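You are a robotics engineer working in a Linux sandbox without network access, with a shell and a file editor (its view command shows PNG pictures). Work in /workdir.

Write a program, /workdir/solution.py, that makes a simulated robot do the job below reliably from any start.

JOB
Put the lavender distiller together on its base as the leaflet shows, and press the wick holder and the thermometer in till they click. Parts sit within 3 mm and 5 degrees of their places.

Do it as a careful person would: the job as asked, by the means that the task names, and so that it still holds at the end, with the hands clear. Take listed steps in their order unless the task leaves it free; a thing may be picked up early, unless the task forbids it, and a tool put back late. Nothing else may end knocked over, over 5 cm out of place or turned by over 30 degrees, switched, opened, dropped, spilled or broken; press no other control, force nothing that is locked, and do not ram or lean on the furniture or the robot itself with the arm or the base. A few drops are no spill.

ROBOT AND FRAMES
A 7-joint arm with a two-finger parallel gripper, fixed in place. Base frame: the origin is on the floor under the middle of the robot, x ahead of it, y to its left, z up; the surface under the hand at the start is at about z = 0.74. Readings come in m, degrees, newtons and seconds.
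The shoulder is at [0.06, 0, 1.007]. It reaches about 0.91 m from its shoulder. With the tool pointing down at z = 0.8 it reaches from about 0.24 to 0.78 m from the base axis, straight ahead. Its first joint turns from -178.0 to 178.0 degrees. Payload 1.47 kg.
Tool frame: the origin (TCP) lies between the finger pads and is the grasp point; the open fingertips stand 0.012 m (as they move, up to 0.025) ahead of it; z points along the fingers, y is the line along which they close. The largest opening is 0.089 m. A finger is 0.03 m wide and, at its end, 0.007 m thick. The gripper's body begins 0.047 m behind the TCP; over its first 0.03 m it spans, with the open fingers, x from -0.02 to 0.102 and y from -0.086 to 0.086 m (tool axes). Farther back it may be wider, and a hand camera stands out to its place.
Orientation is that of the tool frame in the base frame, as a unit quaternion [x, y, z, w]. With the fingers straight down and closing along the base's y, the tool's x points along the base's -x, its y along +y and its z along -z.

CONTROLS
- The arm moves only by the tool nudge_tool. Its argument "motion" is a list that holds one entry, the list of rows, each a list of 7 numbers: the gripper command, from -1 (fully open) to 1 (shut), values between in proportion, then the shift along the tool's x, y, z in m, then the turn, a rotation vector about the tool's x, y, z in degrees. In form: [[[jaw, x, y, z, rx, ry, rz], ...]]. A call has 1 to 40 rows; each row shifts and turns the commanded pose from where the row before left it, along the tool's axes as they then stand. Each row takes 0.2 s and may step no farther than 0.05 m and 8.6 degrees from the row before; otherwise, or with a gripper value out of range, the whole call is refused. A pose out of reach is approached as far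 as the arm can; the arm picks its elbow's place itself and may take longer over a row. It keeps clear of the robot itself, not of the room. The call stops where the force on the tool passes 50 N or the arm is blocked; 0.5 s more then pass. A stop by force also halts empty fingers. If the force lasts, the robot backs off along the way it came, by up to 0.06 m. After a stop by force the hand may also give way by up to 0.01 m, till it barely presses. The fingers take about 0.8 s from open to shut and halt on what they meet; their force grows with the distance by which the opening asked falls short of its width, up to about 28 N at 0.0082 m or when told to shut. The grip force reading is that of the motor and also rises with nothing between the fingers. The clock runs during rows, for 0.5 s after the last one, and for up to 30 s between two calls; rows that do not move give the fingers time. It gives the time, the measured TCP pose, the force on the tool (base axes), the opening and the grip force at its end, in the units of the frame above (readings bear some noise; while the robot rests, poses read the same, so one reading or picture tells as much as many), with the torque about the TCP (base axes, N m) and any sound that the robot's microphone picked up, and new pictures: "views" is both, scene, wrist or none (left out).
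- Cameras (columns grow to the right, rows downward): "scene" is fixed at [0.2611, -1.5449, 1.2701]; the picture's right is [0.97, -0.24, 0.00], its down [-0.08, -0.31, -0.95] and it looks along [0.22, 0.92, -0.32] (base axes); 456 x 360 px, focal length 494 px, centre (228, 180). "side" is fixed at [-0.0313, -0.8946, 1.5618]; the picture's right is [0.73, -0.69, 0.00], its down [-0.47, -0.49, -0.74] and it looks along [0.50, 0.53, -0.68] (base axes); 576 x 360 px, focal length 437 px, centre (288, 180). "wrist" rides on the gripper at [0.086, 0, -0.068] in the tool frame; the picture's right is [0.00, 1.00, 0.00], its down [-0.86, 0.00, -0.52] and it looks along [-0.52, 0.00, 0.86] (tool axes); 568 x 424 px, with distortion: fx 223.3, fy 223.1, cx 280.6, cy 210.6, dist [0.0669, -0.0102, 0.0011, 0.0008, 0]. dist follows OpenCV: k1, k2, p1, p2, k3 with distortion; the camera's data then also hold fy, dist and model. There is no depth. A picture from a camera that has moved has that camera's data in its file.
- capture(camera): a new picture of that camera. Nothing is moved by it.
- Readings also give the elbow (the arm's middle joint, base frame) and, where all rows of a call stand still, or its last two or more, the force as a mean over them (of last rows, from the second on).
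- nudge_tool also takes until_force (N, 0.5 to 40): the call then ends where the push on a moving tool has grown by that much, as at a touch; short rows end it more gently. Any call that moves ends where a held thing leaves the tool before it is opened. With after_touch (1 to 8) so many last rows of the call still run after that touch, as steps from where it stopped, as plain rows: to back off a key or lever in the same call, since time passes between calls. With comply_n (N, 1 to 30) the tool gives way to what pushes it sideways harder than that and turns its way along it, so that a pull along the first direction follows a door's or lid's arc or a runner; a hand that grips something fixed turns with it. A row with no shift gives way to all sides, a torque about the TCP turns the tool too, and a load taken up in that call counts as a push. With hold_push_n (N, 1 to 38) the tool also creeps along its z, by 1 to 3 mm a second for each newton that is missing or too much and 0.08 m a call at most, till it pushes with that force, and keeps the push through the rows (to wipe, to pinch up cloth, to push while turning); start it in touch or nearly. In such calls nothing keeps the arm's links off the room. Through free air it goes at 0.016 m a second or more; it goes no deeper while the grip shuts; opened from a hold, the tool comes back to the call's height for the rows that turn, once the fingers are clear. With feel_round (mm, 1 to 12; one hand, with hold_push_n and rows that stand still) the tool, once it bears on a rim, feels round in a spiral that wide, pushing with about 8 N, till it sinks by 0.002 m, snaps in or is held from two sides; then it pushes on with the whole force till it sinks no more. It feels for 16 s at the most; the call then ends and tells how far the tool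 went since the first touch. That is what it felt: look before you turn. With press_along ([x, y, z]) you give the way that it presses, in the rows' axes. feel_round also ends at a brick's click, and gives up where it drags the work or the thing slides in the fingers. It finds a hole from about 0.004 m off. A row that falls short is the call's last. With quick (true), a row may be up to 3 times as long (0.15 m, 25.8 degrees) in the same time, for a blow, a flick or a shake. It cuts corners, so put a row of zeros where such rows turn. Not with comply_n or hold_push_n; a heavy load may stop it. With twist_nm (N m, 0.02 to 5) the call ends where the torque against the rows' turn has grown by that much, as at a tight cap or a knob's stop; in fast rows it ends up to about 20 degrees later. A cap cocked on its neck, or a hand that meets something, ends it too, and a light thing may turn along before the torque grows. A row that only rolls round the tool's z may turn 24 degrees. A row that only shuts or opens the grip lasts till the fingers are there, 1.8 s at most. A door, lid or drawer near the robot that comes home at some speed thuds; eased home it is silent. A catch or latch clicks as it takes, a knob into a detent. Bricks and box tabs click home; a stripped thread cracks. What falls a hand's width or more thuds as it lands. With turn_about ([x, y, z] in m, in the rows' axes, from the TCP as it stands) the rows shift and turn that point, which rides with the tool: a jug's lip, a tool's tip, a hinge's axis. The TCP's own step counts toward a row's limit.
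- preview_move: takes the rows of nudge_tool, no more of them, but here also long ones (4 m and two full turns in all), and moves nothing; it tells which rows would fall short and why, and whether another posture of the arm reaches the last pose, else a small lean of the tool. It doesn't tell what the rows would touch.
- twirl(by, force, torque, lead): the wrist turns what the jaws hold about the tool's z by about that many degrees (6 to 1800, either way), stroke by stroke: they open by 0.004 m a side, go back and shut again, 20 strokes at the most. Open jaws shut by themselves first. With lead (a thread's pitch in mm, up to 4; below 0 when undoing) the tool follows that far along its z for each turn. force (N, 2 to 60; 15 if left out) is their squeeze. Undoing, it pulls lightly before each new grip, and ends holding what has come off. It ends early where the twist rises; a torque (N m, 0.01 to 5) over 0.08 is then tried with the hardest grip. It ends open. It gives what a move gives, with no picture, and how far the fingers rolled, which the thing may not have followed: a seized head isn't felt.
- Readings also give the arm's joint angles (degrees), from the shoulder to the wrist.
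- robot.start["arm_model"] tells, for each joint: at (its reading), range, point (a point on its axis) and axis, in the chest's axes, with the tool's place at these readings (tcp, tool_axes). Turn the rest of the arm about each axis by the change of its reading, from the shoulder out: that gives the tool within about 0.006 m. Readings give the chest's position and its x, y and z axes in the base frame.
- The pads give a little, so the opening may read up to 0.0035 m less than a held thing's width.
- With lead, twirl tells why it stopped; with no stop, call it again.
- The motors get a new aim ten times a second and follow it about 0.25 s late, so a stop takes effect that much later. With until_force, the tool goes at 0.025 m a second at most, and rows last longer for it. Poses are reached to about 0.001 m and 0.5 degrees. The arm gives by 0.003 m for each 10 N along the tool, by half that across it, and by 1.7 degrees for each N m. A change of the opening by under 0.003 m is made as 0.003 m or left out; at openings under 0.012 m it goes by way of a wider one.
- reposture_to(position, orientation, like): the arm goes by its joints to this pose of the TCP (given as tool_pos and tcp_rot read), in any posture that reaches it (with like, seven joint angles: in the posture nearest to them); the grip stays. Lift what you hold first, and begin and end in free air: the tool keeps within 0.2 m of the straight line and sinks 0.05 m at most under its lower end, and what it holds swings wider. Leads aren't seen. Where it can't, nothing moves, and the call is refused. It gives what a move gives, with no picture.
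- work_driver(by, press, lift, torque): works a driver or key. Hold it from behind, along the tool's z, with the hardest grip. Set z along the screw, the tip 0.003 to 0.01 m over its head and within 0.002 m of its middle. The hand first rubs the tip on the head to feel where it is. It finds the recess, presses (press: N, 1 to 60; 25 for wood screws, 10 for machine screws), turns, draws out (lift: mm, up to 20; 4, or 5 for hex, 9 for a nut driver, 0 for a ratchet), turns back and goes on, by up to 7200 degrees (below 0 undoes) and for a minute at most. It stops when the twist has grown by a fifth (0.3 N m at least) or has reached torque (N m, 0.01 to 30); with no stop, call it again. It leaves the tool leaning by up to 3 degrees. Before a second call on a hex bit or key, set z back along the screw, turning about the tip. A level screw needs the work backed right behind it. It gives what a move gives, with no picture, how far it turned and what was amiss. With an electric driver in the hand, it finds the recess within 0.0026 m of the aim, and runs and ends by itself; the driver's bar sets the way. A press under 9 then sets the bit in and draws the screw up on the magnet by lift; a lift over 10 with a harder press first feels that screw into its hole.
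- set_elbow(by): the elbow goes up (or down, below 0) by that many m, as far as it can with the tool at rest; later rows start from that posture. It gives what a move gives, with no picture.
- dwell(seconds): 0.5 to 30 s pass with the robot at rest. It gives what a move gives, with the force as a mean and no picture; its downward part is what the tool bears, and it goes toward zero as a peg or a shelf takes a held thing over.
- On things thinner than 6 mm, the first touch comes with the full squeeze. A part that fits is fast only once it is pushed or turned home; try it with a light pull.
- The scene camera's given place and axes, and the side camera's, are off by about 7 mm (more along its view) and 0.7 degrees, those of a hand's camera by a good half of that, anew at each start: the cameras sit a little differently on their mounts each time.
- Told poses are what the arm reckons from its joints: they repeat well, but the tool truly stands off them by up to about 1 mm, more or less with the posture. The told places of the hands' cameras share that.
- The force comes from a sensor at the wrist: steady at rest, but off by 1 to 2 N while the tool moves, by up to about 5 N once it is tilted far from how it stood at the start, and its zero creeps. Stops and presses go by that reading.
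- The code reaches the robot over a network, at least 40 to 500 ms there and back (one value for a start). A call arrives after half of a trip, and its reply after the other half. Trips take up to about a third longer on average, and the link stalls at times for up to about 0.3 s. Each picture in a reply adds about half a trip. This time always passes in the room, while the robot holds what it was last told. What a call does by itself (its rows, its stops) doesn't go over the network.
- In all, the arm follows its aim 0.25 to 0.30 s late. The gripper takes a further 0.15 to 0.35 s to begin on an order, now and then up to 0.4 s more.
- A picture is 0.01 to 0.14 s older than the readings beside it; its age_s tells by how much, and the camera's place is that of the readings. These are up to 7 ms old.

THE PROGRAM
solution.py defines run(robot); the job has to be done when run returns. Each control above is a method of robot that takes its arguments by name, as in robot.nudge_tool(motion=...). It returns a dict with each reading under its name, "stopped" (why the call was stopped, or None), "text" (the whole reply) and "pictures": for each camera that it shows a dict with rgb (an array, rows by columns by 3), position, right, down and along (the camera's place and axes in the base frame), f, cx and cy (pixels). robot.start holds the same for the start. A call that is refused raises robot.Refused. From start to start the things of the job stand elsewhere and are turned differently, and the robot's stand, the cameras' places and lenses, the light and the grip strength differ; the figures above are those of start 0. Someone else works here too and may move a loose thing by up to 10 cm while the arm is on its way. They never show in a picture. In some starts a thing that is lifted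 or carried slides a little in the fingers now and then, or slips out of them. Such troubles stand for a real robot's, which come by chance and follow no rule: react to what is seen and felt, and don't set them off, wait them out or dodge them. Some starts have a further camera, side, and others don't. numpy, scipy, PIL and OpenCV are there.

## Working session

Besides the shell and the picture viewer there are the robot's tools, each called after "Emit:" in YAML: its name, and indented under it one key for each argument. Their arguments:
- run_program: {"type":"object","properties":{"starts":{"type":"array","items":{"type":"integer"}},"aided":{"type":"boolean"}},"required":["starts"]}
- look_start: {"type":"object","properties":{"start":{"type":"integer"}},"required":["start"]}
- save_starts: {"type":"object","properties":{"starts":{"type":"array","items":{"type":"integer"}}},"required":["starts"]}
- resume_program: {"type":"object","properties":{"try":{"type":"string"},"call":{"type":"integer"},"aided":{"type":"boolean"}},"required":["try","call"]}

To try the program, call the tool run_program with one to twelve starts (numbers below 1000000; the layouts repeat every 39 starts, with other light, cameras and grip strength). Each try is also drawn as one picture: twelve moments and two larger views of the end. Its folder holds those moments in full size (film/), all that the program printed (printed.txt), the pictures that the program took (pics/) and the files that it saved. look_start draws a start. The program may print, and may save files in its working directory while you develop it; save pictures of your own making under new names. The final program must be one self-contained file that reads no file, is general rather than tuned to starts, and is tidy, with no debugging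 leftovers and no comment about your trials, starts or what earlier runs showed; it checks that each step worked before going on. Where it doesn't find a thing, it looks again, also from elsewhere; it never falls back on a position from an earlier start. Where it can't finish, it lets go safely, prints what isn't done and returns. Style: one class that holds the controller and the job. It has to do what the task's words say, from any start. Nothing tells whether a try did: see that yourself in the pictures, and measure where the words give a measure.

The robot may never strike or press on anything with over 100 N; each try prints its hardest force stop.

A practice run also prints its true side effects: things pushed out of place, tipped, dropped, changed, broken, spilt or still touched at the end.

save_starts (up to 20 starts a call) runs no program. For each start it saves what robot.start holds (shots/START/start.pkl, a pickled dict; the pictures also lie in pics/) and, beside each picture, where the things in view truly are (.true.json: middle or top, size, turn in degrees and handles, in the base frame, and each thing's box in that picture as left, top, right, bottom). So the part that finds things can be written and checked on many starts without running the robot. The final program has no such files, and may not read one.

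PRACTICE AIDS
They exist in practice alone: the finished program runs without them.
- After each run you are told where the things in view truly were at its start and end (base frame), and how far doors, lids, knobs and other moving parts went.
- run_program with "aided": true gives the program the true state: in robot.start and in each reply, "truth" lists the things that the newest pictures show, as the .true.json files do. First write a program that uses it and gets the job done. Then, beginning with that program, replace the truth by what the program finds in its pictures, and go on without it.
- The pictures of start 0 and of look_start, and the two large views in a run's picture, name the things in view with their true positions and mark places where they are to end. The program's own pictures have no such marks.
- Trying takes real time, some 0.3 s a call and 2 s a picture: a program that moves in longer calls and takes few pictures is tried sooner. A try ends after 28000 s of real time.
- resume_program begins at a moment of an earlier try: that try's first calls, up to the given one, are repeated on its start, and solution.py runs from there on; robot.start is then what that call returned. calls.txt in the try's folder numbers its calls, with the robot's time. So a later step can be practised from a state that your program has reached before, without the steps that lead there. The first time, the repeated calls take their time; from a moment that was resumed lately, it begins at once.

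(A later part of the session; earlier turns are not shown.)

```bash
cd /workdir/dev && cat p5_find.py
```

```text
    # ------------------------------------------------------------ finding things

    def paint(self, name, T, view, most=np.inf):
        """Pixels that a thing covers in a view (flat indices, thinned to about most), their materials and weight."""
        camera = view.told @ self.eye
        pixels = np.flatnonzero(cover(self.lens, [apply(inv(camera) @ T, cloud(name, 0.008))], 2) & view.usable)
        weight = int(len(pixels) / most) + 1
        pixels = np.random.default_rng(0).permutation(pixels)[::weight]
        stuff = cast(SHAPES[name], T, camera[:3, 3], self.lens.rays.reshape(-1, 3)[pixels] @ camera[:3, :3].T)[1]
        return pixels[stuff > 0], stuff[stuff > 0], weight

    def explain(self, view, name, T):
        """Takes a known thing out of a view's evidence. Bare wood and slate stay, as a ground for other things."""
        pixels, stuff, _ = self.paint(name, T, view)
        painted = np.zeros(view.usable.shape, int)
        painted.flat[pixels] = stuff
        view.telling &= ~grown(painted > MATERIALS.index('slate'), 8 if name == 'leaflet' else 2).ravel()
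        for material in (MATERIALS.index('wood'), MATERIALS.index('slate')):
            pixels = grown(painted == material, 2).ravel()
            view.ground[pixels] = np.maximum(view.ground[pixels], view.belief[pixels, material])

    def sift(self, view, known, size):
        """Marks the pixels of a view that can tell of things up to a size, other than the known ones."""
        camera = view.told @ self.eye
        rays = self.lens.rays @ camera[:3, :3].T
        on_table = self.ground[cells(camera[:3, 3] + rays * (TABLE - camera[2, 3]) / np.minimum(rays[..., 2:], -1e-3), 5)]
        view.telling, view.ground = (view.usable & on_table).ravel(), view.belief[:, 0].copy()
        for name, T in {**known, **view.load}.items():
            self.explain(view, name, T)
        radius = 1.2 * size * self.lens.f[0] / (camera[2, 3] - TABLE)
        cores = clearance(view.ground.reshape(on_table.shape) > -1) > radius
        view.telling &= (clearance(cores) > radius + 3).ravel()

    def evidence(self, name, T, views):
        """How much the colours in some views speak for a thing at T: in all, and for each of its pixels."""
        total, count = 0.0, 0
        for view in views:
            if self.size_in(name, T, view) > 0:
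                pixels, stuff, weight = self.paint(name, T, view, 1000)
                total += weight * (view.belief[pixels, stuff] - view.ground[pixels]) @ view.telling[pixels]
                count += weight * view.telling[pixels].sum()
        return total, total / (count + 30)

    def volume(self, views, area):
        """A grid over some cells of the table, with what the sifted views tell of each material at each point."""
        low, high = (np.argwhere(area).min(0) - 5) * 5 * CELL + CORNER, (np.argwhere(area).max(0) + 5) * 5 * CELL + CORNER
        ticks = [np.arange(*axis, dtype='f4') for axis in zip([*low, TABLE + 0.004], [*high, TABLE + 0.135], VOXEL)]
        points = np.stack(np.meshgrid(*ticks, indexing='ij'), -1)
        total, weights = np.zeros((*points.shape[:3], len(MATERIALS)), 'f4'), 3
        for view in views:
            local = apply(np.float32(inv(view.told @ self.eye)), points)
            pixels = np.ravel_multi_index(pixel_index(self.lens, project(self.lens, local)), view.usable.shape)
            weight = view.telling[pixels] / (np.einsum('...i,...i', local, local) + 0.02)
            total += (view.belief - view.ground[:, None])[pixels] * weight[..., None]
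            weights = weights + weight
        total /= weights[..., None]
        feet = points[:, :, 0] - UP * 0.004
        if 'base' in self.at:
            board = SHAPES['base'][0].points[1]
            feet[(np.abs(apply(inv(self.at['base']), feet)) < board).all(2), 2] += board[2]
        i, j = np.nonzero(grown(total[:, :, :4].max((2, 3)) > 0.3, 12) & area[cells(feet, 5)])
        seeds = np.ravel_multi_index((i, j, np.where(feet[i, j, 2] > TABLE + 0.008, 2, 0), 0 * i), total.shape)
        return SimpleNamespace(values=total.ravel(), strides=np.array(total.strides[:3]) // 4, seeds=seeds, feet=feet[i, j])

    @staticmethod
    def guesses(name, volume):
        """Poses of a thing at the few places where it fits a volume best, in every way in which it can rest."""
        (points, stuff), tables, places = samples(name), [], []
        for group in stances(name) if len(volume.seeds) else ():
            best, which = np.full(len(volume.seeds), -np.inf), np.zeros(len(volume.seeds), int)
            for k, T in enumerate(group):
                offsets = np.int64(np.floor(apply(T, points) / VOXEL + [0.5, 0.5, 0.01])) @ volume.strides + stuff
                rough = volume.values.take(volume.seeds[:, None] + offsets[:16], mode='clip').mean(1)
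                kept = np.flatnonzero(rough > 0)
                score = volume.values.take(volume.seeds[kept, None] + offsets, mode='clip').mean(1)
                which[kept[score > best[kept]]], best[kept] = k, np.maximum(best[kept], score)
            tables.append((group, best, which))
        overall = np.max([best for _, best, _ in tables] or [[0]], 0)
        while overall.max() > 0.2 and len(places) < 4:
            places.append(norm(volume.feet - volume.feet[overall.argmax()], axis=1) < max(0.03, 0.8 * extent(name)))
            overall[places[-1]] = 0
        for place, (group, best, which) in product(places, tables):
            k = np.where(place, best, 0).argmax()
            if place[k] and best[k] > 0:
                yield pose(volume.feet[k]) @ group[which[k]]

    def search(self, names, views, area):
        """Looks for things on some cells of the table. Those that explain most of the views are accepted first."""
        names = [name for name in names if name not in self.at]
        if not (names and views and area.any()):
            return
        for view in views:
            self.sift(view, self.at, max(map(extent, names)))
        volume, queue = self.volume(views, area), []
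        for name in names:
            queue += [(self.evidence(name, T, views)[0], name, T, None) for T in self.guesses(name, volume)]
        while queue:
            queue.sort(key=lambda entry: entry[0])
            promised, name, T, quality = queue.pop()
            least = 0.3 if name in TINY else 1.0
            if name in self.at or self.evidence(name, T, views)[1] < least / 2:
                continue
            if quality is None:
                T, quality = self.settle(name, T, views, 4)
            total, each = self.evidence(name, T, views)
            merit = total * min(quality + 0.25, 1) * (1 if T[2, 2] > 0.9 else 0.85)
            self.note('guess', name, T, total, each, quality, merit)
            if each < least or quality < 0.15:
                continue
            if merit < 0.999 * promised:
                queue.append((merit, name, T, quality))
            else:
                self.at[name] = T
                self.note('found', name, T, total, each, quality, merit)
                for view in views:
                    self.explain(view, name, T)
        if any(name in self.at for name in names):
            self.search(names, views, area)

    def identify(self, name, views):
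        """Settles how a part rests, by trying every way. Tells whether it is there at all."""
        T, fits = self.at[name], []
        foot = pose([*apply(T, middle(name))[:2], apply(T, cloud(name))[:, 2].min()]) @ turn('z', heading(T[:3, 2]))
        others = [foot @ turn('z', a) @ rest for rest in rests(name) if name not in SYMMETRY
                  for a in range(0, 360, 360 if abs(rest[2, 2]) > 0.99 else 24 if name in TINY else 180)]
        for start in [T, *others]:
            fitted, quality = self.settle(name, start, views, 3)
            fits.append((quality + 0.1 * self.evidence(name, fitted, views)[1] + 0.03 * (start is T), fitted))
        self.note('identify', name, fits)
        self.at[name] = max(fits, key=lambda f: f[0])[1]
        return self.refine(name, views, 1)

    def sweep(self, distance, offset):
        """Views of the whole table, from two rings around the robot."""
        views, margin = [], clearance(self.ground)
        for radius, lean, bearings in ((0.42, 12, range(-120, 121, 30)), (0.70, 35, range(135, -136, -30))):
            for bearing in bearings:
                point, beyond = [polar(r, bearing + offset, TABLE) + self.pivots[0] * [1, 1, 0]
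                                 for r in (radius, max(radius, 0.55))]
                if margin[cells(beyond, 5)] < 6 or not self.ground.any():
                    views += self.views_of(point, [(distance, 0, lean), (distance, 0, lean + 12)], 1)
        return views

    def circle(self, point, distance):
        """Three views of a point: one from above and one from either side."""
        views = []
        for bearings, leans in (((0, 30, -30), (25, 35, 45, 10)), ((70, 40, 100), (-5, 10, 45, -25)),
                                ((-70, -40, -100), (-5, 10, 45, -25))):
            views += self.views_of(point, [(distance, bearing, lean) for lean in leans for bearing in bearings], 1)
        return views

    def search_all(self, views, area):
        for names in (FIXTURES, [name for name in STEPS if name not in SMALL], STEPS):
            self.search([name for name in names if name != self.load], views, area)

    def survey(self):
        """Finds the table and all that stands on it, and calibrates the camera."""
        views = []
        for distance, offset in ((0.48, 0), (0.52, 15)):
            if 'base' not in self.at:
                views += self.sweep(distance, offset)
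                self.ground = table_top([view.picture for view in views])
                self.search(FIXTURES, views, self.ground)
        if 'base' not in self.at:
            raise Lost('the base is nowhere to be seen')
        self.align(views)
        self.search_all(views, self.ground)
        self.calibrate(views)
        self.examined = {name for name, T in self.at.items() if T[2, 2] > 0.9 and name not in TINY}

    def lose(self, name, point):
        self.at.pop(name, None)
        self.examined.discard(name)
        self.missed[name] = np.array([*point[:2], TABLE])

    def watch(self, view):
        """Checks in a view that the loose things around still stand where they did."""
        for name, T in list(self.at.items()):
            if name not in self.done and self.size_in(name, T, view) > 2.2 and self.evidence(name, T, [view])[1] < -1.2:
                self.note('gone', name, self.evidence(name, T, [view])[1])
                self.lose(name, T[:3, 3])
        if self.missed:
            raise Trouble(f'the {" and the ".join(self.missed)} moved')

    def find(self, wanted):
        """Looks for things near where they were missed; for the wanted one, all over the table if need be."""
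        self.update_maps()
        self.rise()
        self.set_fingers(OPEN)
        while self.missed:
            name, point = self.missed.popitem()
            if name not in self.at:
                around = np.zeros_like(self.ground)
                around[cells(point, 5)] = True
                self.search_all(self.circle(point, 0.3), self.ground & (clearance(around) < 25))
                self.update_maps()
        for distance, offset in ((0.40, 15), (0.34, 0)):
            if wanted not in self.at:
                self.search_all(self.sweep(distance, offset), self.ground)
                self.update_maps()
        if wanted not in self.at:
            raise Lost(f'the {wanted} is nowhere to be seen')
```

```bash
cd /workdir/dev && cat p6_do.py dbg.py t_truth.py t_log.py
```

```text
    # ------------------------------------------------------------ taking and leaving parts

    def headroom(self, name, tool):
        """How far a tool pose has to be raised for the fingers to be clear over a part."""
        return apply(self.at[name], cloud(name))[:, 2].max() + 0.008 - apply(tool, self.carried())[:, 2].min()

    def sight(self, name, move, views, loose):
        """Takes one more look at a part that is to be taken, and gives the tool's pose in the part's frame."""
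        views.append(self.look())
        self.watch(views[-1])
        if not (self.identify(name, views) if name in TINY else self.refine(name, views, loose)):
            self.lose(name, self.at[name][:3, 3])
            raise Trouble(f'the {name} is not where it was')
        planned = move.source @ move.hold
        hold = min(move.grasp.tools, key=lambda T: norm((self.at[name] @ T - planned)[:3, :3]))
        error = (self.at[name] @ hold - planned)[:3]
        if norm(error[:, 3]) > 0.006 or norm(error[:, :3]) > 0.3:
            raise Trouble(f'the {name} stands otherwise than it seemed')
        return hold

    def pick(self, name, move):
        """Takes a part and lifts it clear."""
        self.update_maps()
        self.rise()
        self.set_fingers(move.grasp.width + TAKING)
        self.travel(move.perch, move.posture)
        views = []
        hold = self.sight(name, move, views, 3)
        over = self.headroom(name, self.at[name] @ hold)
        if not self.glide((raised(self.at[name] @ hold, over), 0.02), until_force=6):
            raise Trouble(f'the hand met something on its way to the {name}')
        hold = self.sight(name, move, views, 1)
        target = self.at[name] @ hold
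        self.glide((raised(target, over), 0.02), (raised(target, 0.003), 0.003), (target, 0.001), until_force=3.5)
        if norm((self.tool - target)[:3, 3]) > 0.003:
            raise Trouble(f'the fingers came down on the {name}')
        self.set_fingers(0)
        self.note('width', name, self.state['gripper_width'], move.grasp.width)
        if not -0.0045 < self.state['gripper_width'] - move.grasp.width < 0.002:
            self.set_fingers(move.grasp.width + TAKING)
            raise Trouble(f'the fingers missed the {name}')
        self.origin = self.at.pop(name)
        error = inv(self.tool) @ self.origin @ hold
        self.load, self.grasp = name, move.grasp
        self.held = pose(error[:3, 3] * [1, 0, 1]) @ turn('y', np.degrees(error[0, 2])) @ inv(hold)
        self.update_maps()
        self.rise()
        self.check_load(self.look())

    def berth(self, targets):
        """The easiest of the poses targets, or of their like, to take the load to, and the pose and posture above it."""
        name = self.load
        goals = (targets[:, None] @ SPINS[::24 // SYMMETRY.get(name, 24)]).reshape(-1, 4, 4)
        costs, perches, postures = self.stance(name, goals @ inv(self.held), self.grasp.width, LEAVING.get(name, 0.006),
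                                               apply(self.held, cloud(name, 0.008)))
        k = (costs + np.abs(postures - self.posture).max(1) / 400).argmin()
        if costs[k] == np.inf:
            raise Trouble(f'the {name} cannot be set down as it is held')
        return goals[k], perches[k], postures[k]

    def lower(self, target, entry):
        """Lowers the tool to a pose, softly for the last stretch entry. Gives the height at which it was stopped."""
        height = self.aim[2, 3] - target[2, 3]
        legs = (raised(target, height), 0.01), (raised(target, min(height, entry + 0.004)), 0.02)
        return self.sink(target) if self.glide(*legs, until_force=5) else self.tool[2, 3] - target[2, 3]

    def sink(self, target):
        """Goes down to a little under a pose until something bears the load. Gives the height over the pose."""
        self.glide((raised(target, self.aim[2, 3] - target[2, 3]), 0.002), (raised(target, -0.004), 0.0015), until_force=3.5)
        self.note('sink', self.load, (self.tool - target)[:3, 3], self.state['ft_force'], self.state['moment'])
        return self.tool[2, 3] - target[2, 3]

    def insert(self, name, goal):
        """Lowers the load into its place, feeling round for the opening where it catches."""
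        target, step = goal @ inv(self.held), STEPS[name]
        slack = step.entry - 0.002 if step.clicks else np.clip(step.entry / 2, 0.0025, 0.0035)
        self.heard, height = '', self.lower(target, step.entry)
        for k, offset in enumerate(FEELING):
            if height < slack and (not step.clicks or self.press(name, target)):
                return
            self.glide((raised(self.aim, height - (self.aim - target)[2, 3] + 0.002), 0.005))
            if k % 7 == 0:
                self.check_load(self.look())
                target = goal @ inv(self.held)
            height = self.sink(shifted(target, offset))
        raise Trouble(f'the {name} does not go in')

    def press(self, name, target):
        """Pushes the load down, harder and harder, and tells whether it clicked home."""
        for force in (18, 26, 35):
            if self.glide((raised(self.aim, -0.03), 0.0012), until_force=force):
                self.glide((shifted(self.aim, UP * (self.tool - self.aim)[2, 3]), 0.005))
            self.note('press', name, force, (self.tool - target)[:3, 3], self.heard)
            if 'snap' in self.heard or 'click' in self.heard:
                return True
        return False

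    def release(self, goal):
        """Opens the fingers and draws the hand away upward. Gives two views of what it left."""
        name, self.load = self.load, None
        self.at[name] = shifted(goal, (self.tool @ self.held - goal)[:3, 3] * [1, 1, 0])
        self.set_fingers(self.grasp.width + LEAVING.get(name, 0.006))
        self.glide((raised(self.aim, self.headroom(name, self.aim)), 0.006))
        self.update_maps()
        view = self.look()
        self.rise()
        return [view, self.look()]

    def approach(self, targets):
        """Carries the load over the easiest of the poses targets. Gives that pose and a view from there."""
        goal, perch, posture = self.berth(targets)
        self.travel(perch, posture)
        view = self.look()
        self.check_load(view)
        return goal, view

    def set_down(self, targets):
        """Leaves the load at one of the poses targets, off its place."""
        name = self.load
        goal, _ = self.approach(targets)
        self.lower(goal @ inv(self.held), 0.012 if name in IN_HOLDER else 0.002)
        if not self.refine(name, self.release(goal), 2):
            self.lose(name, goal[:3, 3])

    def install(self, name):
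        """Leaves the load at its place in the distiller, and checks that it sits there."""
        planned = self.goal(name)
        goal, view = self.approach(planned[None])
        for on in dict.fromkeys(['base'] + [guide[0] for guide in STEPS[name].guides]):
            self.refine(on, [view], 0.6)
        goal = self.goal(name) @ inv(planned) @ goal
        self.insert(name, goal)
        views = self.release(goal)
        present = self.refine(name, views, 1.5)
        T, quality = self.fit(name, self.at[name], views, (2, 2, 3, 3, 3, 1), None, (5, 4, 3, 2, 2))
        self.note('placed', name, goal, T, quality)
        if not present:
            self.lose(name, goal[:3, 3])
            raise Trouble(f'the {name} did not stay in its place')
        self.done.append(name)

    # ------------------------------------------------------------ the job

    def on_base(self):
        """The loose parts that lie on the base or reach over it."""
        board = SHAPES['base'][0].points[1, :2]
        return [name for name in STEPS if name in self.at and name not in self.done
                and (np.abs(apply(inv(self.at['base']) @ self.at[name], cloud(name))[:, :2]) < board - 0.004).all(1).any()]

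    def in_the_way(self, name):
        """The loose part that stands nearest to a part, if it is near enough to hinder the hand."""
        others = [other for other in STEPS if other in self.at and other not in (name, *self.done, *IN_HOLDER)]
        gaps = {other: norm((self.at[other] - self.at[name])[:2, 3]) - extent(other) for other in others}
        if not gaps or min(gaps.values()) > 0.12:
            raise Lost(f'the {name} cannot be taken where it is')
        return min(gaps, key=gaps.get)

    def next_move(self, name):
        """The part to move next on the way to mounting the named one, and how."""
        for other in self.on_base():
            move = other != name and self.plan(other, aside=True)
            if move:
                return other, move
        move = self.plan(name)
        if not move:
            name = self.in_the_way(name)
            move = self.plan(name, aside=True)
        if not move:
            raise Lost(f'the {name} cannot be taken where it is')
        return name, move

    def advance(self, name):
        """Does the next thing that brings a part toward its place."""
        if self.load:
            self.set_down(self.origin[None])
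        if self.missed or name not in self.at:
            self.find(name)
        if name not in self.examined:
            self.update_maps()
            if not self.identify(name, self.circle(apply(self.at[name], middle(name)), 0.2)):
                self.lose(name, self.at[name][:3, 3])
                raise Trouble(f'what looked like the {name} is something else')
            self.examined.add(name)
        part, move = self.next_move(name)
        self.note('plan', part, move)
        self.pick(part, move)
        if move.final:
            self.install(part)
        else:
            self.set_down(move.targets)

    def mount_part(self, name):
        for _ in range(14):
            try:
                self.advance(name)
            except Trouble as trouble:
                print(f'{name}: {trouble}')
            if name in self.done:
                return
        raise Lost(f'the {name} could not be mounted')

    def retire(self):
        """Puts down what is still held and takes the hand clear of everything."""
        try:
            if self.load:
                self.set_down(self.origin[None])
        except Trouble as trouble:
            print(trouble)
        if self.load:
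            goal = self.tool @ self.held
            self.glide((raised(self.aim, TABLE - goal[2, 3] - 0.02), 0.02), until_force=4)
            self.release(self.tool @ self.held)
        self.rise()
        self.glide((raised(self.aim, 0.03), 0.02))

    def run(self):
        try:
            self.survey()
            for name in STEPS:
                self.mount_part(name)
        except (Trouble, Lost) as trouble:
            print(trouble)
        try:
            self.retire()
        except Trouble as trouble:
            print(trouble)
        left = [name for name in STEPS if name not in self.done]
        print('Not done: ' + ', '.join(left) if left else 'The distiller is assembled.')


def run(robot):
    Distiller(robot).run()


# ======================= development wrapper =======================
import pickle, time, os, traceback
np.set_printoptions(precision=1, suppress=True, linewidth=200)
class Tap:
    def __init__(s, robot):
        s.r = robot; s.start = robot.start; s.Refused = robot.Refused; s.n = 0; s.log = []; s.truth = {}; s.pics = 0
        s.see(robot.start)
    def see(s, r):
        for t in r.get('truth') or []: s.truth[t['name']] = t
    def __getattr__(s, name):
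        def f(**kw):
            t = time.time()
            try: r = getattr(s.r, name)(**kw)
            except s.Refused as e:
                s.log.append((name, kw, str(e))); raise
            s.n += 1; s.see(r); s.pics += name == 'capture'
            s.log.append((name, kw, r))
            with open('trace.txt', 'a') as o:
                o.write('%d %s t=%.1f real=%.1f p=%s w=%s F=%s q=%s %s %s\n' % (s.n, name, r.get('time', 0), time.time() - t, r.get('tool_pos'), r.get('gripper_width'), r.get('ft_force'), r.get('joint angles'), kw.get('until_force', ''), (r.get('stopped') or '')[:90] + ' ' + str(r.get('heard', ''))))
            return r
        return f
def diff(A, B):
    return (B - A)[:3, 3] * 1e3, Rotation.from_matrix(B[:3, :3] @ A[:3, :3].T).as_rotvec(degrees=True)
_print = print
def print(*a, **k):
    _print(*a, **k)
    if 'file' not in k:
        with open('notes.txt', 'a') as o: _print('##', *a, file=o)
class Dev(Distiller):
    def note(s, what, name, *a):
        tr = true_poses(s.robot.truth.values()).get(name); out = [s.robot.n, what, name]
        if what == 'refine':
            out += ['moved', *diff(a[0], a[1]), 'q %.2f e %.1f' % (a[2], a[3])]
            if tr is not None: out += ['vs truth', (apply(a[1], middle(name)) - apply(tr, middle(name))) * 1e3]
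        elif what == 'load':
            out += ['moved', diff(a[0], a[1])[0], 'q %.2f' % a[2], 'alt', *diff(a[0], a[3]), 'q %.2f' % a[4], 'SLID' if a[4] > a[2] + .12 else '']
            if tr is not None: out += ['vs truth', (apply(s.tool @ a[1], middle(name)) - apply(tr, middle(name))) * 1e3 @ s.tool[:3, :3], 'tilt %.1f/%.1f' % (angle((s.tool @ a[1])[:3, 2], UP), angle(tr[:3, 2], UP))]
        elif what == 'width': out += ['%.1f of %.1f' % (a[0] * 1e3, a[1] * 1e3)]
        elif what == 'sink': out += [a[0] * 1e3, a[1], a[2]]
        elif what == 'press': out += [a[0], a[1] * 1e3, a[2]]
        elif what == 'guess': return
        elif what == 'found':
            out += ['%.0f e %.1f q %.2f' % a[1:4]]
            if tr is not None: out += ['vs truth', (apply(a[0], middle(name)) - apply(tr, middle(name))) * 1e3, 'ang %d' % angle(a[0][:3, 2], tr[:3, 2])]
        elif what == 'identify':
            f = sorted(a[0], key=lambda f: -f[0]); other = [g for g in f if angle(g[1][:3, 2], f[0][1][:3, 2]) > 20][:2]
            out += ['%.2f tilt %d off %d;' % (g[0], angle(g[1][:3, 2], UP), angle(g[1][:3, 2], tr[:3, 2]) if tr is not None else -1) for g in f[:1] + other]
        elif what == 'placed':
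            out += ['free', (apply(a[1], middle(name)) - apply(a[0], middle(name))) * 1e3, 'tilt %.1f q %.2f' % (angle(a[1][:3, 2], UP), a[2])]
            if tr is not None: out += ['true', (inv(s.at['base']) @ tr)[:3, 3] * 1e3, 'tilt', angle(tr[:3, 2], UP).round(), 'seen', (inv(s.at['base']) @ s.at[name])[:3, 3] * 1e3]
        elif what == 'plan':
            m = a[0]; out += [m.final, 'cost %.1f lean %d' % (m.grasp.cost, angle(m.perch[:3, 2], -UP)), m.posture.round()]
        else: out += list(a)
        with open('notes.txt', 'a') as o: print(*out, file=o)
def run(robot):
    tap = Tap(robot); D = Dev(tap); t = time.time()
    try: D.run()
    except Exception: traceback.print_exc()
    print('calls', tap.n, 'pics', tap.pics, 'real %.0f' % (time.time() - t), 'cpu %.0f' % time.process_time(), 'sim', D.state['time'], 'eye', *diff(np.eye(4), D.eye))
    pickle.dump((robot.start, tap.log), open('log.pkl', 'wb'))
import numpy as np
NAMES={'distiller base':'base','spirit burner':'burner','oil flask':'flask','small funnel':'funnel','cooler stand':'stand','copper pot':'pot','sieve plate':'sieve','copper column':'column','lavender basket':'basket','onion helmet':'helmet','cooling bucket':'bucket','copper worm':'worm','bucket lid':'lid','swan neck':'swan neck','wick holder':'wick holder','thermometer':'thermometer'}
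def true_poses(things):
    out={}
    for t in things:
        if t['name'] not in NAMES: continue
        n=NAMES[t['name']]; yaw=t['yaw']; tilt=t['tilt']
        if tilt>20 and n=='wick holder': yaw+=180
        T=turn('z',yaw)@turn('y',tilt)
        mid=np.array([0,0,middle(n)[2]]) if n!='swan neck' else np.array([0,0,.054])
        T[:3,3]=np.array(t['centre'])-T[:3,:3]@mid
        if tilt==0 and abs(t['foot_top_z'][0]-T[2,3])<.002: T[2,3]=t['foot_top_z'][0]
        out[n]=T
    return out
def with_fixtures(out):
    if 'thermometer' in out: out['rack']=raised(out['thermometer'],-.010)@pose((-.0828,0,0))
    if 'swan neck' in out: out['cradle']=raised(out['swan neck'],-.006)
    return out
exec(open('t_sets.py').read())
np.set_printoptions(precision=1,suppress=True,linewidth=200)
def logs(run):
    st,log=pickle.load(open(f'../runs/{run}/log.pkl','rb')); return st,[l for l in log if not isinstance(l[2],str)]
def view_at(D,log,n):
    for l in log[:n]:
        D.state.update({k:v for k,v in l[2].items() if k!='pictures'})
    D.robot.pic=log[n-1][2]['pictures']['wrist']; v=D.look(); v.truth=true_poses(log[n-1][2].get('truth') or []); return v
def opened(run):
    st,log=logs(run); r=Fake(); r.start=st; D=Distiller(r); D.note=lambda *a:None
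    import re
    m=re.search(r'eye \[(.*?)\] \[(.*?)\]',open(f'../runs/{run}/printed.txt').read())
    D.eye=pose(np.array(m[1].split(),float)*MM,Rotation.from_rotvec(np.array(m[2].split(),float),degrees=True).as_matrix())
    return D,log
if __name__=='__main__' and 't_log' in sys.argv[0]:
    ims=[]; cache={}
    for a in sys.argv[1:]:
        run,ns=a.split(':'); log=logs(run)[1]
        for n in map(int,ns.split(',')):
            im=log[n-1][2]['pictures']['wrist']['rgb'][110:370,150:410,::-1]; im=cv2.resize(im,(400,400),interpolation=cv2.INTER_CUBIC); cv2.putText(im,f'{run[4:]}:{n}',(4,14),0,.5,(0,0,255)); ims.append(im)
    ims+=[ims[0]*0]*(-len(ims)%4)
    cv2.imwrite('/tmp/o.png',np.vstack([np.hstack(ims[i:i+4]) for i in range(0,len(ims),4)]))
```

```bash
cd /workdir/runs && ls && grep -n "" 013_start22/notes.txt | sed -n '20,140p' | cut -c1-220
```

```text
002_start1
004_start0
005_start0
006_start0
007_start39
008_start0
009_start1
009_start4
009_start8
010_start12
010_start16
010_start19
010_start22
010_start38
011_start0
012_start22
012_start24
012_start7
013_start22
013_start7
20:39 refine base moved [-0.2  0.  -0.1] [ 0.1  0.3 -0. ] q 0.80 e 0.4 vs truth [-1.9  0.4 -1.3]
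21:39 refine cradle moved [-3.4  3.1 -0.4] [ 0.1  0.1 -0.1] q 0.76 e 1.0
22:39 refine rack moved [-2.2 -2.2 -0.3] [0.  0.2 0.3] q 0.77 e 1.6
23:39 refine leaflet moved [ 0.5  2.  -0.1] [0.  0.1 0.2] q 0.11 e 3.3
24:39 refine pot moved [-1.  -1.6 -0.6] [0.3 0.1 0. ] q 0.71 e 2.7 vs truth [-2.3 -0.3 -0.9]
25:39 refine lid moved [-1.6 -0.2 -0.6] [ 0.  0. -0.] q 0.79 e 2.2 vs truth [-2.1  1.4 -0.7]
26:39 refine bucket moved [-1.1 -0.7 -0.3] [-0.   0.1  0. ] q 0.63 e 2.1 vs truth [-2.1  0.5 -1. ]
27:39 refine stand moved [-1.1 -0.4 -0.9] [-0.   0.2 -0.2] q 0.88 e 2.4 vs truth [-1.2  1.2 -1.2]
28:39 refine column moved [ 0.3 -1.3 -0.3] [ 0.1 -0.1  0. ] q 0.64 e 2.2 vs truth [-1.3  0.  -0.4]
29:39 refine worm moved [-1.1 -0.9 -0.4] [-8.3 -0.9 -0.1] q 0.69 e 2.8 vs truth [-1.8  1.  -1. ]
30:39 refine basket moved [-0.5 -1.4 -0.5] [0. 0. 0.] q 0.68 e 2.8 vs truth [-1.6  0.1 -0.6]
31:39 refine swan neck moved [-1.   0.4 -0.4] [ 0.2 -0.  -0.1] q 0.75 e 0.0 vs truth [-1.2  1.9 -0.8]
32:39 refine burner moved [-0.7 -0.4 -0. ] [ 0. -0.  0.] q 0.68 e 1.7 vs truth [-1.4  0.5  0.1]
33:39 refine helmet moved [ 0.1 -1.5 -0.5] [ 0.   0.2 -0. ] q 0.73 e 2.1 vs truth [-1.4 -0.2 -0.5]
34:39 refine flask moved [-1.6  0.2 -0.2] [-0.  0.  0.] q 0.75 e 0.0 vs truth [-1.3  1.4 -0.3]
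35:39 refine sieve moved [ 0.2 -0.7  0.1] [ 0. -0.  0.] q 0.56 e 0.3 vs truth [-1.7  0.3  0.4]
36:39 refine funnel moved [ 0.2 -1.  -0.4] [-0.  -0.1 -0. ] q 0.60 e 2.3 vs truth [-1.9  1.2 -0.4]
37:39 refine thermometer moved [-0.7 -0.6 -0.3] [0. 0. 0.] q 0.74 e 2.3 vs truth [-1.2  0.9 -0.4]
38:39 refine wick holder moved [ 0.5 -0.6 -0.1] [-0. -0.  0.] q 0.47 e 0.0 vs truth [1.1 1.6 2.5]
39:39 plan worm False cost 0.7 lean 1 [ -9.  -7.   0. 135.   2.  52. -18.]
40:44 refine worm moved [-0.4 -0.8 -0.2] [-0.3  0.5  0.1] q 0.69 e 2.6 vs truth [-2.2  0.3 -1.8]
41:46 refine worm moved [-0.1  0.  -0.1] [2.7 0.3 0. ] q 0.66 e 2.7 vs truth [-2.3  0.4 -1.8]
42:48 width worm 52.5 of 54.2
43:50 load worm moved [ 0.4 -0.2 -0.1] q 0.64 alt [ 0.6 -0.2 -0.3] [-0.   0.3  0.2] q 0.66  vs truth [-2.   0.   1.4] tilt 90.0/90.0
44:53 load worm moved [ 0.2 -0.1  0.1] q 0.48 alt [ 1.  -0.1  0.3] [0.  0.3 0.2] q 0.66 SLID vs truth [-0.8 -0.2  0.9] tilt 89.8/90.0
45:55 sink worm [ 0.6  0.6 -2.1] [0.6, -0.2, 0.1] [0.05, 0.03, -0.01]
46:60 refine worm moved [-0.9  0.2 -2.7] [  1.  -10.7   0.2] q 0.65 e 2.7 vs truth [-0.6 -0.7 -0.7]
47:60 plan burner True cost 1.6 lean 0 [-46. -13.   0. 140.   0.  53. -16.]
48:65 refine burner moved [-0.2 -0.2 -0.1] [-0.  0. -0.] q 0.75 e 2.7 vs truth [-1.5  0.3 -0.1]
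49:67 refine burner moved [-0.1  0.1 -0.4] [0.1 0.1 0. ] q 0.75 e 2.9 vs truth [-1.7  0.4 -0.4]
50:69 width burner 16.3 of 18.0
51:71 load burner moved [-0.2  0.1  0.1] q 0.73 alt [-0.9  0.2 -0.1] [-0.  -2.2 -0. ] q 0.78  vs truth [-1.4 -0.2  0.3] tilt 0.4/0.0
52:73 load burner moved [ 0.7  0.1 -0.1] q 0.46 alt [-0.2  0.2  3.1] [-0.1 -1.3 -0. ] q 0.74 SLID vs truth [-1.  -0.1 -2.5] tilt 0.6/1.0
53:73 refine base moved [-0.5 -0.2 -0.2] [-0.1  0.1 -0. ] q 0.77 e 0.4 vs truth [-2.3  0.2 -1.4]
54:75 sink burner [ 1.5 -0.4  0.9] [0.1, -0.3, 0.7] [0.03, 0.0, 0.0]
55:80 refine burner moved [-1.2  0.4 -0. ] [-0.  -0.4  0. ] q 0.69 e 2.5 vs truth [-1.2  0.3 -1. ]
56:80 placed burner free [0.3 0.2 0.1] tilt 1.5 q 0.76 true [-73.6  -0.2  17. ] tilt 0.0 seen [-74.8   0.1  16. ]
57:80 plan flask True cost 0.9 lean 0 [-62.  46.   0.  55.  -0.  79.  -2.]
58:86 refine flask moved [-0.1 -0.6 -0. ] [ 0.  0. -0.] q 0.63 e 2.7 vs truth [-1.3  0.8 -0.3]
59:88 refine flask moved [-0.1  0.  -0.1] [ 0.  0. -0.] q 0.70 e 2.6 vs truth [-1.4  0.8 -0.4]
60:90 width flask 18.1 of 18.0
61:92 load flask moved [0.3 0.3 0. ] q 0.77 alt [ 0.6  0.4 -1. ] [-0.2 -0.6  0. ] q 0.80  vs truth [-1.2  0.4  0.9] tilt 0.4/0.0
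62:97 load flask moved [ 0.3 -0.   0.3] q 0.80 alt [ 0.1 -0.   0.4] [ 0.1 -1.1  0. ] q 0.82  vs truth [-0.7  0.  -0.9] tilt 0.3/0.0
63:97 refine base moved [ 0.7  0.  -0. ] [ 0.  -0.4 -0.1] q 0.76 e 0.2 vs truth [-1.8  0.2 -1.4]
64:99 sink flask [ 0.5 -0.1  0.6] [0.2, 0.0, 0.2] [0.0, 0.0, -0.01]
65:104 refine flask moved [-0.3  0.5  0.2] [-0.  -0.1  0. ] q 0.72 e 1.6 vs truth [-1.4 -0.6 -1.2]
66:104 placed flask free [1.1 0.1 3. ] tilt 1.2 q 0.81 true [76.9  0.8 17.4] tilt 0.0 seen [75.5  0.2 16.2]
67:113 identify wick holder 0.84 tilt 88 off 1; 0.64 tilt 89 off 178; 0.64 tilt 65 off 155;
68:113 refine wick holder moved [ 0.  -0.2 -0.3] [ 0.  -0.4  0.5] q 0.66 e 2.0 vs truth [-1.3 -0.3 -0.7]
69:113 plan wick holder False cost 1.3 lean 1 [ 44. -14.   0. 143.  -1.  49.  44.]
70:116 identify wick holder 0.73 tilt 88 off 3; 0.68 tilt 64 off 153; 0.63 tilt 62 off 27;
71:116 refine wick holder moved [ 0.1  0.3 -0.2] [-0.  -0.6 -0.9] q 0.54 e 1.7 vs truth [-0.6 -0.1 -0.8]
72:118 identify wick holder 0.67 tilt 87 off 3; 0.55 tilt 62 off 27; 0.50 tilt 61 off 45;
73:118 refine wick holder moved [ 0.  -0.1 -0. ] [-0.  -0.2  0.2] q 0.50 e 1.4 vs truth [-0.8 -0.6 -0.7]
74:120 width wick holder 18.1 of 18.0
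75:122 load wick holder moved [-0.1 -0.  -0. ] q 0.49 alt [-2.5 -0.1  1.2] [ 0.  -1.5  0.1] q 0.60  vs truth [0.2 1.  0.3] tilt 86.9/90.0
76:124 load wick holder moved [-0.2  0.  -0. ] q 0.50 alt [-2.4  0.1  1. ] [-0.  -2.   0.1] q 0.60  vs truth [0.5 1.  0.7] tilt 89.6/93.0
77:126 sink wick holder [ 0.1  0.3 -0.3] [0.3, -0.3, 0.6] [0.04, 0.01, 0.0]
78:131 refine wick holder moved [-1.4 -2.1 -0.2] [-0.1 -0.2  8.1] q 0.25 e 1.0 vs truth [ 1.1  1.5 -0.1]
79:131 plan wick holder False cost 1.3 lean 0 [ 36.  -8.   0. 138.  -0.  50.  58.]
80:134 identify wick holder 0.67 tilt 89 off 97; 0.59 tilt 63 off 97; 0.58 tilt 138 off 102;
81:134 refine wick holder moved [-0.3 -0.3 -0.1] [-0.3 -0.4  0.9] q 0.53 e 1.5 vs truth [ 0.2  0.6 -0.1]
82:## wick holder: the wick holder stands otherwise than it seemed
83:134 plan wick holder False cost 2.4 lean 64 [   9.   27.    0.  108.   41.   99. -149.]
84:141 identify wick holder 0.77 tilt 89 off 92; 0.65 tilt 88 off 86; 0.64 tilt 63 off 92;
85:141 refine wick holder moved [-0.4 -0.3  0.2] [0.5 0.8 0.8] q 0.53 e 2.1 vs truth [-2.1 -0.1 -0.1]
86:143 identify wick holder 0.74 tilt 91 off 88; 0.56 tilt 65 off 96; 0.56 tilt 66 off 79;
87:143 refine wick holder moved [-0.   0.  -0.2] [0.  0.1 0.1] q 0.51 e 2.1 vs truth [-1.9 -0.1 -0.6]
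88:145 width wick holder 17.8 of 18.0
89:147 load wick holder moved [-0.2  0.1  0. ] q 0.44 alt [-4.   0.1  3. ] [-0.  -1.1 -0. ] q 0.58 SLID vs truth [-0.8 -0.9  1.7] tilt 91.3/90.0
90:152 load wick holder moved [ 0.2 -0.1 -0. ] q 0.55 alt [ 0.9 -0.1 -1.1] [-0.1 -3.7  0.1] q 0.68 SLID vs truth [-3.6  0.6  4.6] tilt 0.2/1.0
91:154 sink wick holder [-0.4  0.1 -2.7] [0.2, -0.6, 2.6] [-0.01, 0.05, -0.03]
92:159 refine wick holder moved [ 0.2 -0.1 -0.1] [-0.  0. -0.] q 0.24 e 0.8 vs truth [ 1.7 -3.4 -0.1]
93:169 found wick holder 980 e 1.6 q 0.57 vs truth [-0.7  0.2 -0.3] ang 0
94:177 identify wick holder 0.85 tilt 0 off 0; 0.68 tilt 179 off 179; 0.54 tilt 140 off 140;
95:177 refine wick holder moved [-0.  -0.  -0.3] [ 0. -0.  0.] q 0.66 e 1.6 vs truth [-0.7  0.1 -1. ]
96:177 plan wick holder True cost 1.5 lean 0 [ 57.  21.   0. 101.  -0.  59.  -3.]
97:181 identify wick holder 0.78 tilt 0 off 0; 0.72 tilt 137 off 137; 0.70 tilt 138 off 138;
98:181 refine wick holder moved [ 0.  0. -0.] [-0.  0. -0.] q 0.60 e 1.5 vs truth [-0.2  0.3 -1.1]
99:183 identify wick holder 0.77 tilt 0 off 0; 0.57 tilt 179 off 179; 0.54 tilt 63 off 63;
100:183 refine wick holder moved [-0.1 -0.1 -0.2] [0. 0. 0.] q 0.63 e 1.1 vs truth [-0.3 -0.  -1.5]
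101:185 width wick holder 18.1 of 18.0
102:187 load wick holder moved [-0.2 -0.1 -0. ] q 0.61 alt [-1.7 -0.2  0.8] [ 0.  -2.3  0. ] q 0.65  vs truth [-0.6  0.1  2.6] tilt 0.2/1.0
103:190 load wick holder moved [-0.1  0.1 -0.1] q 0.42 alt [-4.2  0.1  1.4] [ 0.  -7.3 -0. ] q 0.52  vs truth [-0.   1.   1.1] tilt 0.3/1.0
104:190 refine base moved [-0.6 -0.1 -0. ] [-0.1  0.2  0. ] q 0.77 e 0.4 vs truth [-2.3  0.2 -1.5]
105:190 refine burner moved [-0.4 -0.1  0.1] [-0.1 -0.1 -0. ] q 0.79 e 3.0 vs truth [-1.6  0.3 -0.9]
106:192 sink wick holder [ 0.5 -0.2  1.1] [0.4, -0.3, 0.6] [0.01, 0.05, 0.0]
107:193 press wick holder 18 [ 2.9 -0.9 -1. ] 
108:194 press wick holder 26 [ 3.2 -1.2 -1.1] 
109:195 press wick holder 35 [ 3.9 -1.3 -1.4] 
110:197 load wick holder moved [-0.3  0.1 -0. ] q 0.37 alt [-2.8  0.2  0. ] [ 0.  -6.9 -0. ] q 0.48  vs truth [-0.5  0.4  4.3] tilt 0.4/3.0
111:198 sink wick holder [ 1.  -0.1  1.6] [0.6, -0.3, 0.0] [0.01, 0.01, -0.01]
112:199 press wick holder 18 [ 1.5 -0.5 -1.1] 
113:200 press wick holder 26 [ 2.4 -0.6 -1.2] 
114:201 press wick holder 35 [ 3.7 -0.9 -1.1] 
115:203 sink wick holder [ 0.1 -0.2  1.6] [0.7, 0.0, 0.4] [-0.06, -0.01, 0.0]
116:204 press wick holder 18 [ 1.9 -0.1 -1.1] 
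117:205 press wick holder 26 [ 2.1 -0.1 -1.1] 
118:206 press wick holder 35 [ 3.9 -0.1 -1.2] 
119:208 sink wick holder [ 1.8 -1.2 -1.1] [0.7, -0.6, 0.8] [-0.03, 0.01, -0.01]
120:209 press wick holder 18 [ 2.3  0.1 -1.1] 
121:210 press wick holder 26 [ 2.6  0.2 -1.1] 
122:211 press wick holder 35 [ 3.8 -0.2 -1.6] 
123:213 sink wick holder [ 1.8 -0.5 -0.1] [2.4, -1.1, 1.6] [0.0, -0.02, 0.0]
124:214 press wick holder 18 [ 1.7 -0.1 -1.1] 
125:215 press wick holder 26 [ 2.9  0.1 -1.1] 
126:216 press wick holder 35 [ 4.1 -0.4 -1.1] 
127:218 sink wick holder [ 2.4 -0.9 -0.4] [2.3, -0.3, 1.7] [-0.1, -0.08, 0.0]
128:219 press wick holder 18 [ 1.3 -1.1 -0.7] 
129:220 press wick holder 26 [ 2.1 -1.5 -1.3] 
130:221 press wick holder 35 [ 4.2 -1.7 -1.6] 
131:223 sink wick holder [ 0.6 -0.1  0.8] [1.5, 0.1, 0.4] [-0.05, -0.03, -0.01]
132:224 press wick holder 18 [ 2.1 -1.8 -1.1] 
133:225 press wick holder 26 [ 3.3 -1.8 -1.2] 
134:226 press wick holder 35 [ 3.9 -2.  -1.4] 
135:228 sink wick holder [-0.9  0.2  1.8] [1.2, -0.1, -0.4] [-0.05, 0.0, -0.01]
136:229 press wick holder 18 [ 2.6 -1.3 -1.1] 
137:230 press wick holder 26 [ 3.8 -1.8 -1.3] 
138:231 press wick holder 35 [ 4.7 -1.7 -1.4] 
139:233 load wick holder moved [-0.5  0.1 -0.2] q 0.45 alt [-1.2  0.1 -0.5] [ 0. -2. -0.] q 0.49  vs truth [0.1 0.6 5.3] tilt 0.5/4.0
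140:234 sink wick holder [-0.7 -0.3  3. ] [0.5, -1.1, 1.4] [-0.05, -0.05, -0.01]
```

```bash
cd /workdir/runs && sed -n '178,215p' 013_start22/trace.txt | cut -c1-260; ls 013_start22 013_start22/film; ls 011_start0
```

```text
178 nudge_tool t=334.4 real=2.5 p=[0.3622, 0.4741, 0.8833] w=0.0314 F=[0.1, 0.0, 0.4] q=[56.4, 23.5, -0.6, 99.7, 5.7, 58.7, 65.3]   
179 nudge_tool t=336.0 real=1.1 p=[0.3622, 0.474, 0.896] w=0.0314 F=[0.4, -0.2, 0.2] q=[56.3, 22.6, -0.6, 98.8, 5.6, 60.5, 65.5]   
180 reposture_to t=338.3 real=1.8 p=[0.3616, 0.4733, 0.9037] w=0.0314 F=[0.4, -0.4, 0.0] q=[58.0, 20.7, -0.6, 100.7, 0.4, 58.7, -2.9]   
181 capture t=0.0 real=1.2 p=None w=None F=None q=None   
182 nudge_tool t=344.2 real=3.7 p=[0.363, 0.4729, 0.7942] w=0.0314 F=[0.1, -0.5, 0.4] q=[57.2, 30.2, 0.1, 105.9, 0.1, 44.0, -2.7] 6  
183 capture t=0.0 real=1.4 p=None w=None F=None q=None   
184 nudge_tool t=348.6 real=2.9 p=[0.3628, 0.4732, 0.7726] w=0.0314 F=[0.2, -0.5, 0.1] q=[57.1, 32.5, 0.3, 106.2, 0.0, 41.2, -2.7] 3.5  
185 nudge_tool t=350.2 real=1.4 p=[0.3628, 0.4731, 0.7724] w=0.0181 F=[0.1, -0.3, 0.3] q=[57.1, 32.5, 0.3, 106.3, 0.0, 41.2, -2.7]   
186 nudge_tool t=352.9 real=3.1 p=[0.363, 0.4728, 0.9038] w=0.0181 F=[0.7, -0.3, -0.1] q=[56.2, 20.8, 1.2, 100.5, -0.3, 58.8, -2.4]   
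187 capture t=0.0 real=1.2 p=None w=None F=None q=None   
188 reposture_to t=355.9 real=3.1 p=[0.5665, 0.2049, 0.9039] w=0.0181 F=[0.4, -0.2, 0.0] q=[21.9, 17.9, 0.1, 104.6, -0.1, 57.5, 6.4]   
189 reposture_to t=357.6 real=2.1 p=[0.5758, -0.124, 0.9042] w=0.0181 F=[0.4, -0.3, 0.6] q=[-12.7, 14.7, -0.9, 109.1, 0.4, 55.8, 14.6]   
190 capture t=0.0 real=1.2 p=None w=None F=None q=None   
191 nudge_tool t=363.2 real=6.0 p=[0.5758, -0.1239, 0.8216] w=0.0181 F=[0.2, -0.5, 0.3] q=[-12.4, 22.2, -1.1, 113.2, 0.3, 44.6, 15.1] 5  
192 nudge_tool t=366.2 real=4.2 p=[0.5763, -0.124, 0.8107] w=0.0181 F=[0.4, -0.3, 0.6] q=[-12.3, 23.5, -1.2, 113.5, 0.4, 43.2, 15.0] 3.5 stopped in row 11: the force on the tool changed by as much as was asked; the commanded po 
193 nudge_tool t=369.4 real=4.7 p=[0.5787, -0.1247, 0.8086] w=0.0181 F=[-0.2, 0.0, 1.9] q=[-12.3, 23.8, -1.2, 113.5, 0.4, 42.2, 15.1] 18 stopped in row 12: the force on the tool changed by as much as was asked; the commanded po 
194 nudge_tool t=372.8 real=5.4 p=[0.579, -0.125, 0.8085] w=0.0178 F=[-1.0, 0.3, 2.3] q=[-12.2, 23.9, -1.3, 113.4, 0.4, 42.3, 15.1] 26 stopped in row 13: the force on the tool changed by as much as was asked; the commanded po 
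195 nudge_tool t=376.9 real=7.0 p=[0.5797, -0.1251, 0.8082] w=0.0178 F=[-2.1, 0.3, 4.4] q=[-12.2, 24.0, -1.4, 113.2, 0.4, 42.3, 15.1] 35 stopped in row 17: the force on the tool changed by as much as was asked; the commanded po 
196 nudge_tool t=377.8 real=1.5 p=[0.579, -0.1242, 0.811] w=0.0178 F=[0.4, -0.7, 0.2] q=[-12.1, 23.6, -1.4, 113.4, 0.5, 42.5, 15.1]   
197 capture t=0.0 real=1.2 p=None w=None F=None q=None   
198 nudge_tool t=380.1 real=3.1 p=[0.5771, -0.124, 0.8111] w=0.0178 F=[0.6, -0.3, 0.0] q=[-12.3, 23.6, -1.3, 113.1, 0.6, 43.5, 14.4] 3.5 stopped in row 5: the force on the tool changed by as much as was asked; the commanded pos 
199 nudge_tool t=383.4 real=5.6 p=[0.5776, -0.1244, 0.8084] w=0.0178 F=[1.9, -0.9, 1.7] q=[-12.2, 23.7, -1.3, 113.6, 0.6, 42.3, 14.4] 18 stopped in row 13: the force on the tool changed by as much as was asked; the commanded po 
200 nudge_tool t=387.1 real=6.4 p=[0.5785, -0.1245, 0.8083] w=0.0178 F=[-0.9, 0.1, 4.1] q=[-12.1, 23.8, -1.4, 113.6, 0.5, 42.1, 14.5] 26 stopped in row 15: the force on the tool changed by as much as was asked; the commanded po 
201 nudge_tool t=391.2 real=7.4 p=[0.5798, -0.1248, 0.8084] w=0.0178 F=[-1.3, 0.3, 6.3] q=[-12.0, 24.0, -1.5, 113.3, 0.6, 42.2, 14.5] 35 stopped in row 17: the force on the tool changed by as much as was asked; the commanded po 
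202 nudge_tool t=392.1 real=1.5 p=[0.5793, -0.1247, 0.8104] w=0.0178 F=[0.2, -0.2, 0.3] q=[-12.1, 23.6, -1.5, 113.4, 0.6, 42.4, 14.4]   
203 nudge_tool t=393.9 real=3.0 p=[0.5774, -0.1239, 0.8111] w=0.0178 F=[0.7, 0.0, 0.4] q=[-12.1, 23.6, -1.5, 113.2, 0.7, 43.3, 14.3] 3.5 stopped in row 6: the force on the tool changed by as much as was asked; the commanded pos 
204 nudge_tool t=397.2 real=5.6 p=[0.578, -0.124, 0.8084] w=0.0178 F=[1.5, -0.8, 1.5] q=[-11.9, 23.8, -1.6, 113.6, 0.7, 42.4, 14.5] 18 stopped in row 13: the force on the tool changed by as much as was asked; the commanded po 
205 nudge_tool t=400.8 real=5.8 p=[0.5782, -0.124, 0.8084] w=0.0178 F=[0.4, -0.6, 2.8] q=[-11.9, 24.0, -1.6, 113.1, 0.7, 42.9, 14.4] 26 stopped in row 14: the force on the tool changed by as much as was asked; the commanded po 
206 nudge_tool t=405.3 real=8.1 p=[0.58, -0.124, 0.8083] w=0.0178 F=[-2.5, 0.5, 5.7] q=[-11.6, 24.1, -1.8, 113.0, 0.5, 42.5, 14.7] 35 stopped in row 19: the force on the tool changed by as much as was asked; the commanded po 
207 nudge_tool t=406.2 real=2.0 p=[0.5808, -0.1246, 0.8104] w=0.0178 F=[-0.3, -0.1, 0.1] q=[-11.7, 23.9, -1.8, 112.9, 0.6, 42.7, 14.5]   
208 nudge_tool t=408.4 real=3.7 p=[0.5783, -0.124, 0.8084] w=0.0178 F=[0.7, -0.6, 0.8] q=[-11.7, 24.0, -1.8, 113.0, 0.7, 43.1, 14.4] 3.5 stopped in row 7: the force on the tool changed by as much as was asked; the commanded pos 
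209 nudge_tool t=411.2 real=5.2 p=[0.5784, -0.1238, 0.8084] w=0.0178 F=[0.3, -0.3, 3.1] q=[-11.6, 23.9, -1.9, 113.3, 0.7, 42.6, 14.6] 18 stopped in row 11: the force on the tool changed by as much as was asked; the commanded po 
210 nudge_tool t=414.8 real=5.9 p=[0.5787, -0.1237, 0.8084] w=0.0178 F=[0.1, -0.4, 3.4] q=[-11.5, 24.0, -1.9, 113.2, 0.7, 42.7, 14.5] 26 stopped in row 14: the force on the tool changed by as much as was asked; the commanded po 
211 nudge_tool t=419.2 real=7.3 p=[0.5799, -0.1241, 0.8079] w=0.0178 F=[-2.6, 0.3, 5.8] q=[-11.1, 24.1, -2.2, 113.0, 0.3, 42.5, 15.0] 35 stopped in row 18: the force on the tool changed by as much as was asked; the commanded po 
212 nudge_tool t=420.2 real=1.6 p=[0.5802, -0.1245, 0.8084] w=0.0178 F=[-1.6, 0.1, 1.0] q=[-11.2, 24.1, -2.2, 113.0, 0.5, 42.6, 14.9]   
213 nudge_tool t=422.3 real=3.4 p=[0.5771, -0.1235, 0.8094] w=0.0178 F=[2.4, -1.1, 1.6] q=[-11.5, 23.3, -2.0, 114.2, 0.9, 41.9, 14.4] 3.5 stopped in row 7: the force on the tool changed by as much as was asked; the commanded pos 
214 nudge_tool t=425.3 real=4.9 p=[0.5778, -0.124, 0.8084] w=0.0178 F=[2.0, -0.6, 1.9] q=[-11.4, 23.6, -2.1, 114.0, 0.9, 41.8, 14.5] 18 stopped in row 11: the force on the tool changed by as much as was asked; the commanded po 
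215 nudge_tool t=429.0 real=6.8 p=[0.579, -0.1238, 0.8084] w=0.0178 F=[-1.3, 0.4, 4.7] q=[-11.3, 23.9, -2.2, 113.4, 0.9, 42.4, 14.6] 26 stopped in row 15: the force on the tool changed by as much as was asked; the commanded po 
013_start22:
calls.txt
film
film.png
log.pkl
notes.txt
pics
printed.txt
solution.py
trace.txt

013_start22/film:
00_0s.png
01_70s.png
02_111s.png
03_177s.png
04_246s.png
05_383s.png
06_535s.png
07_781s.png
08_913s.png
09_1128s.png
10_1319s.png
11_1596s.png
calls.txt
film
film.png
log.pkl
notes.txt
pics
printed.txt
solution.py
trace.txt
```

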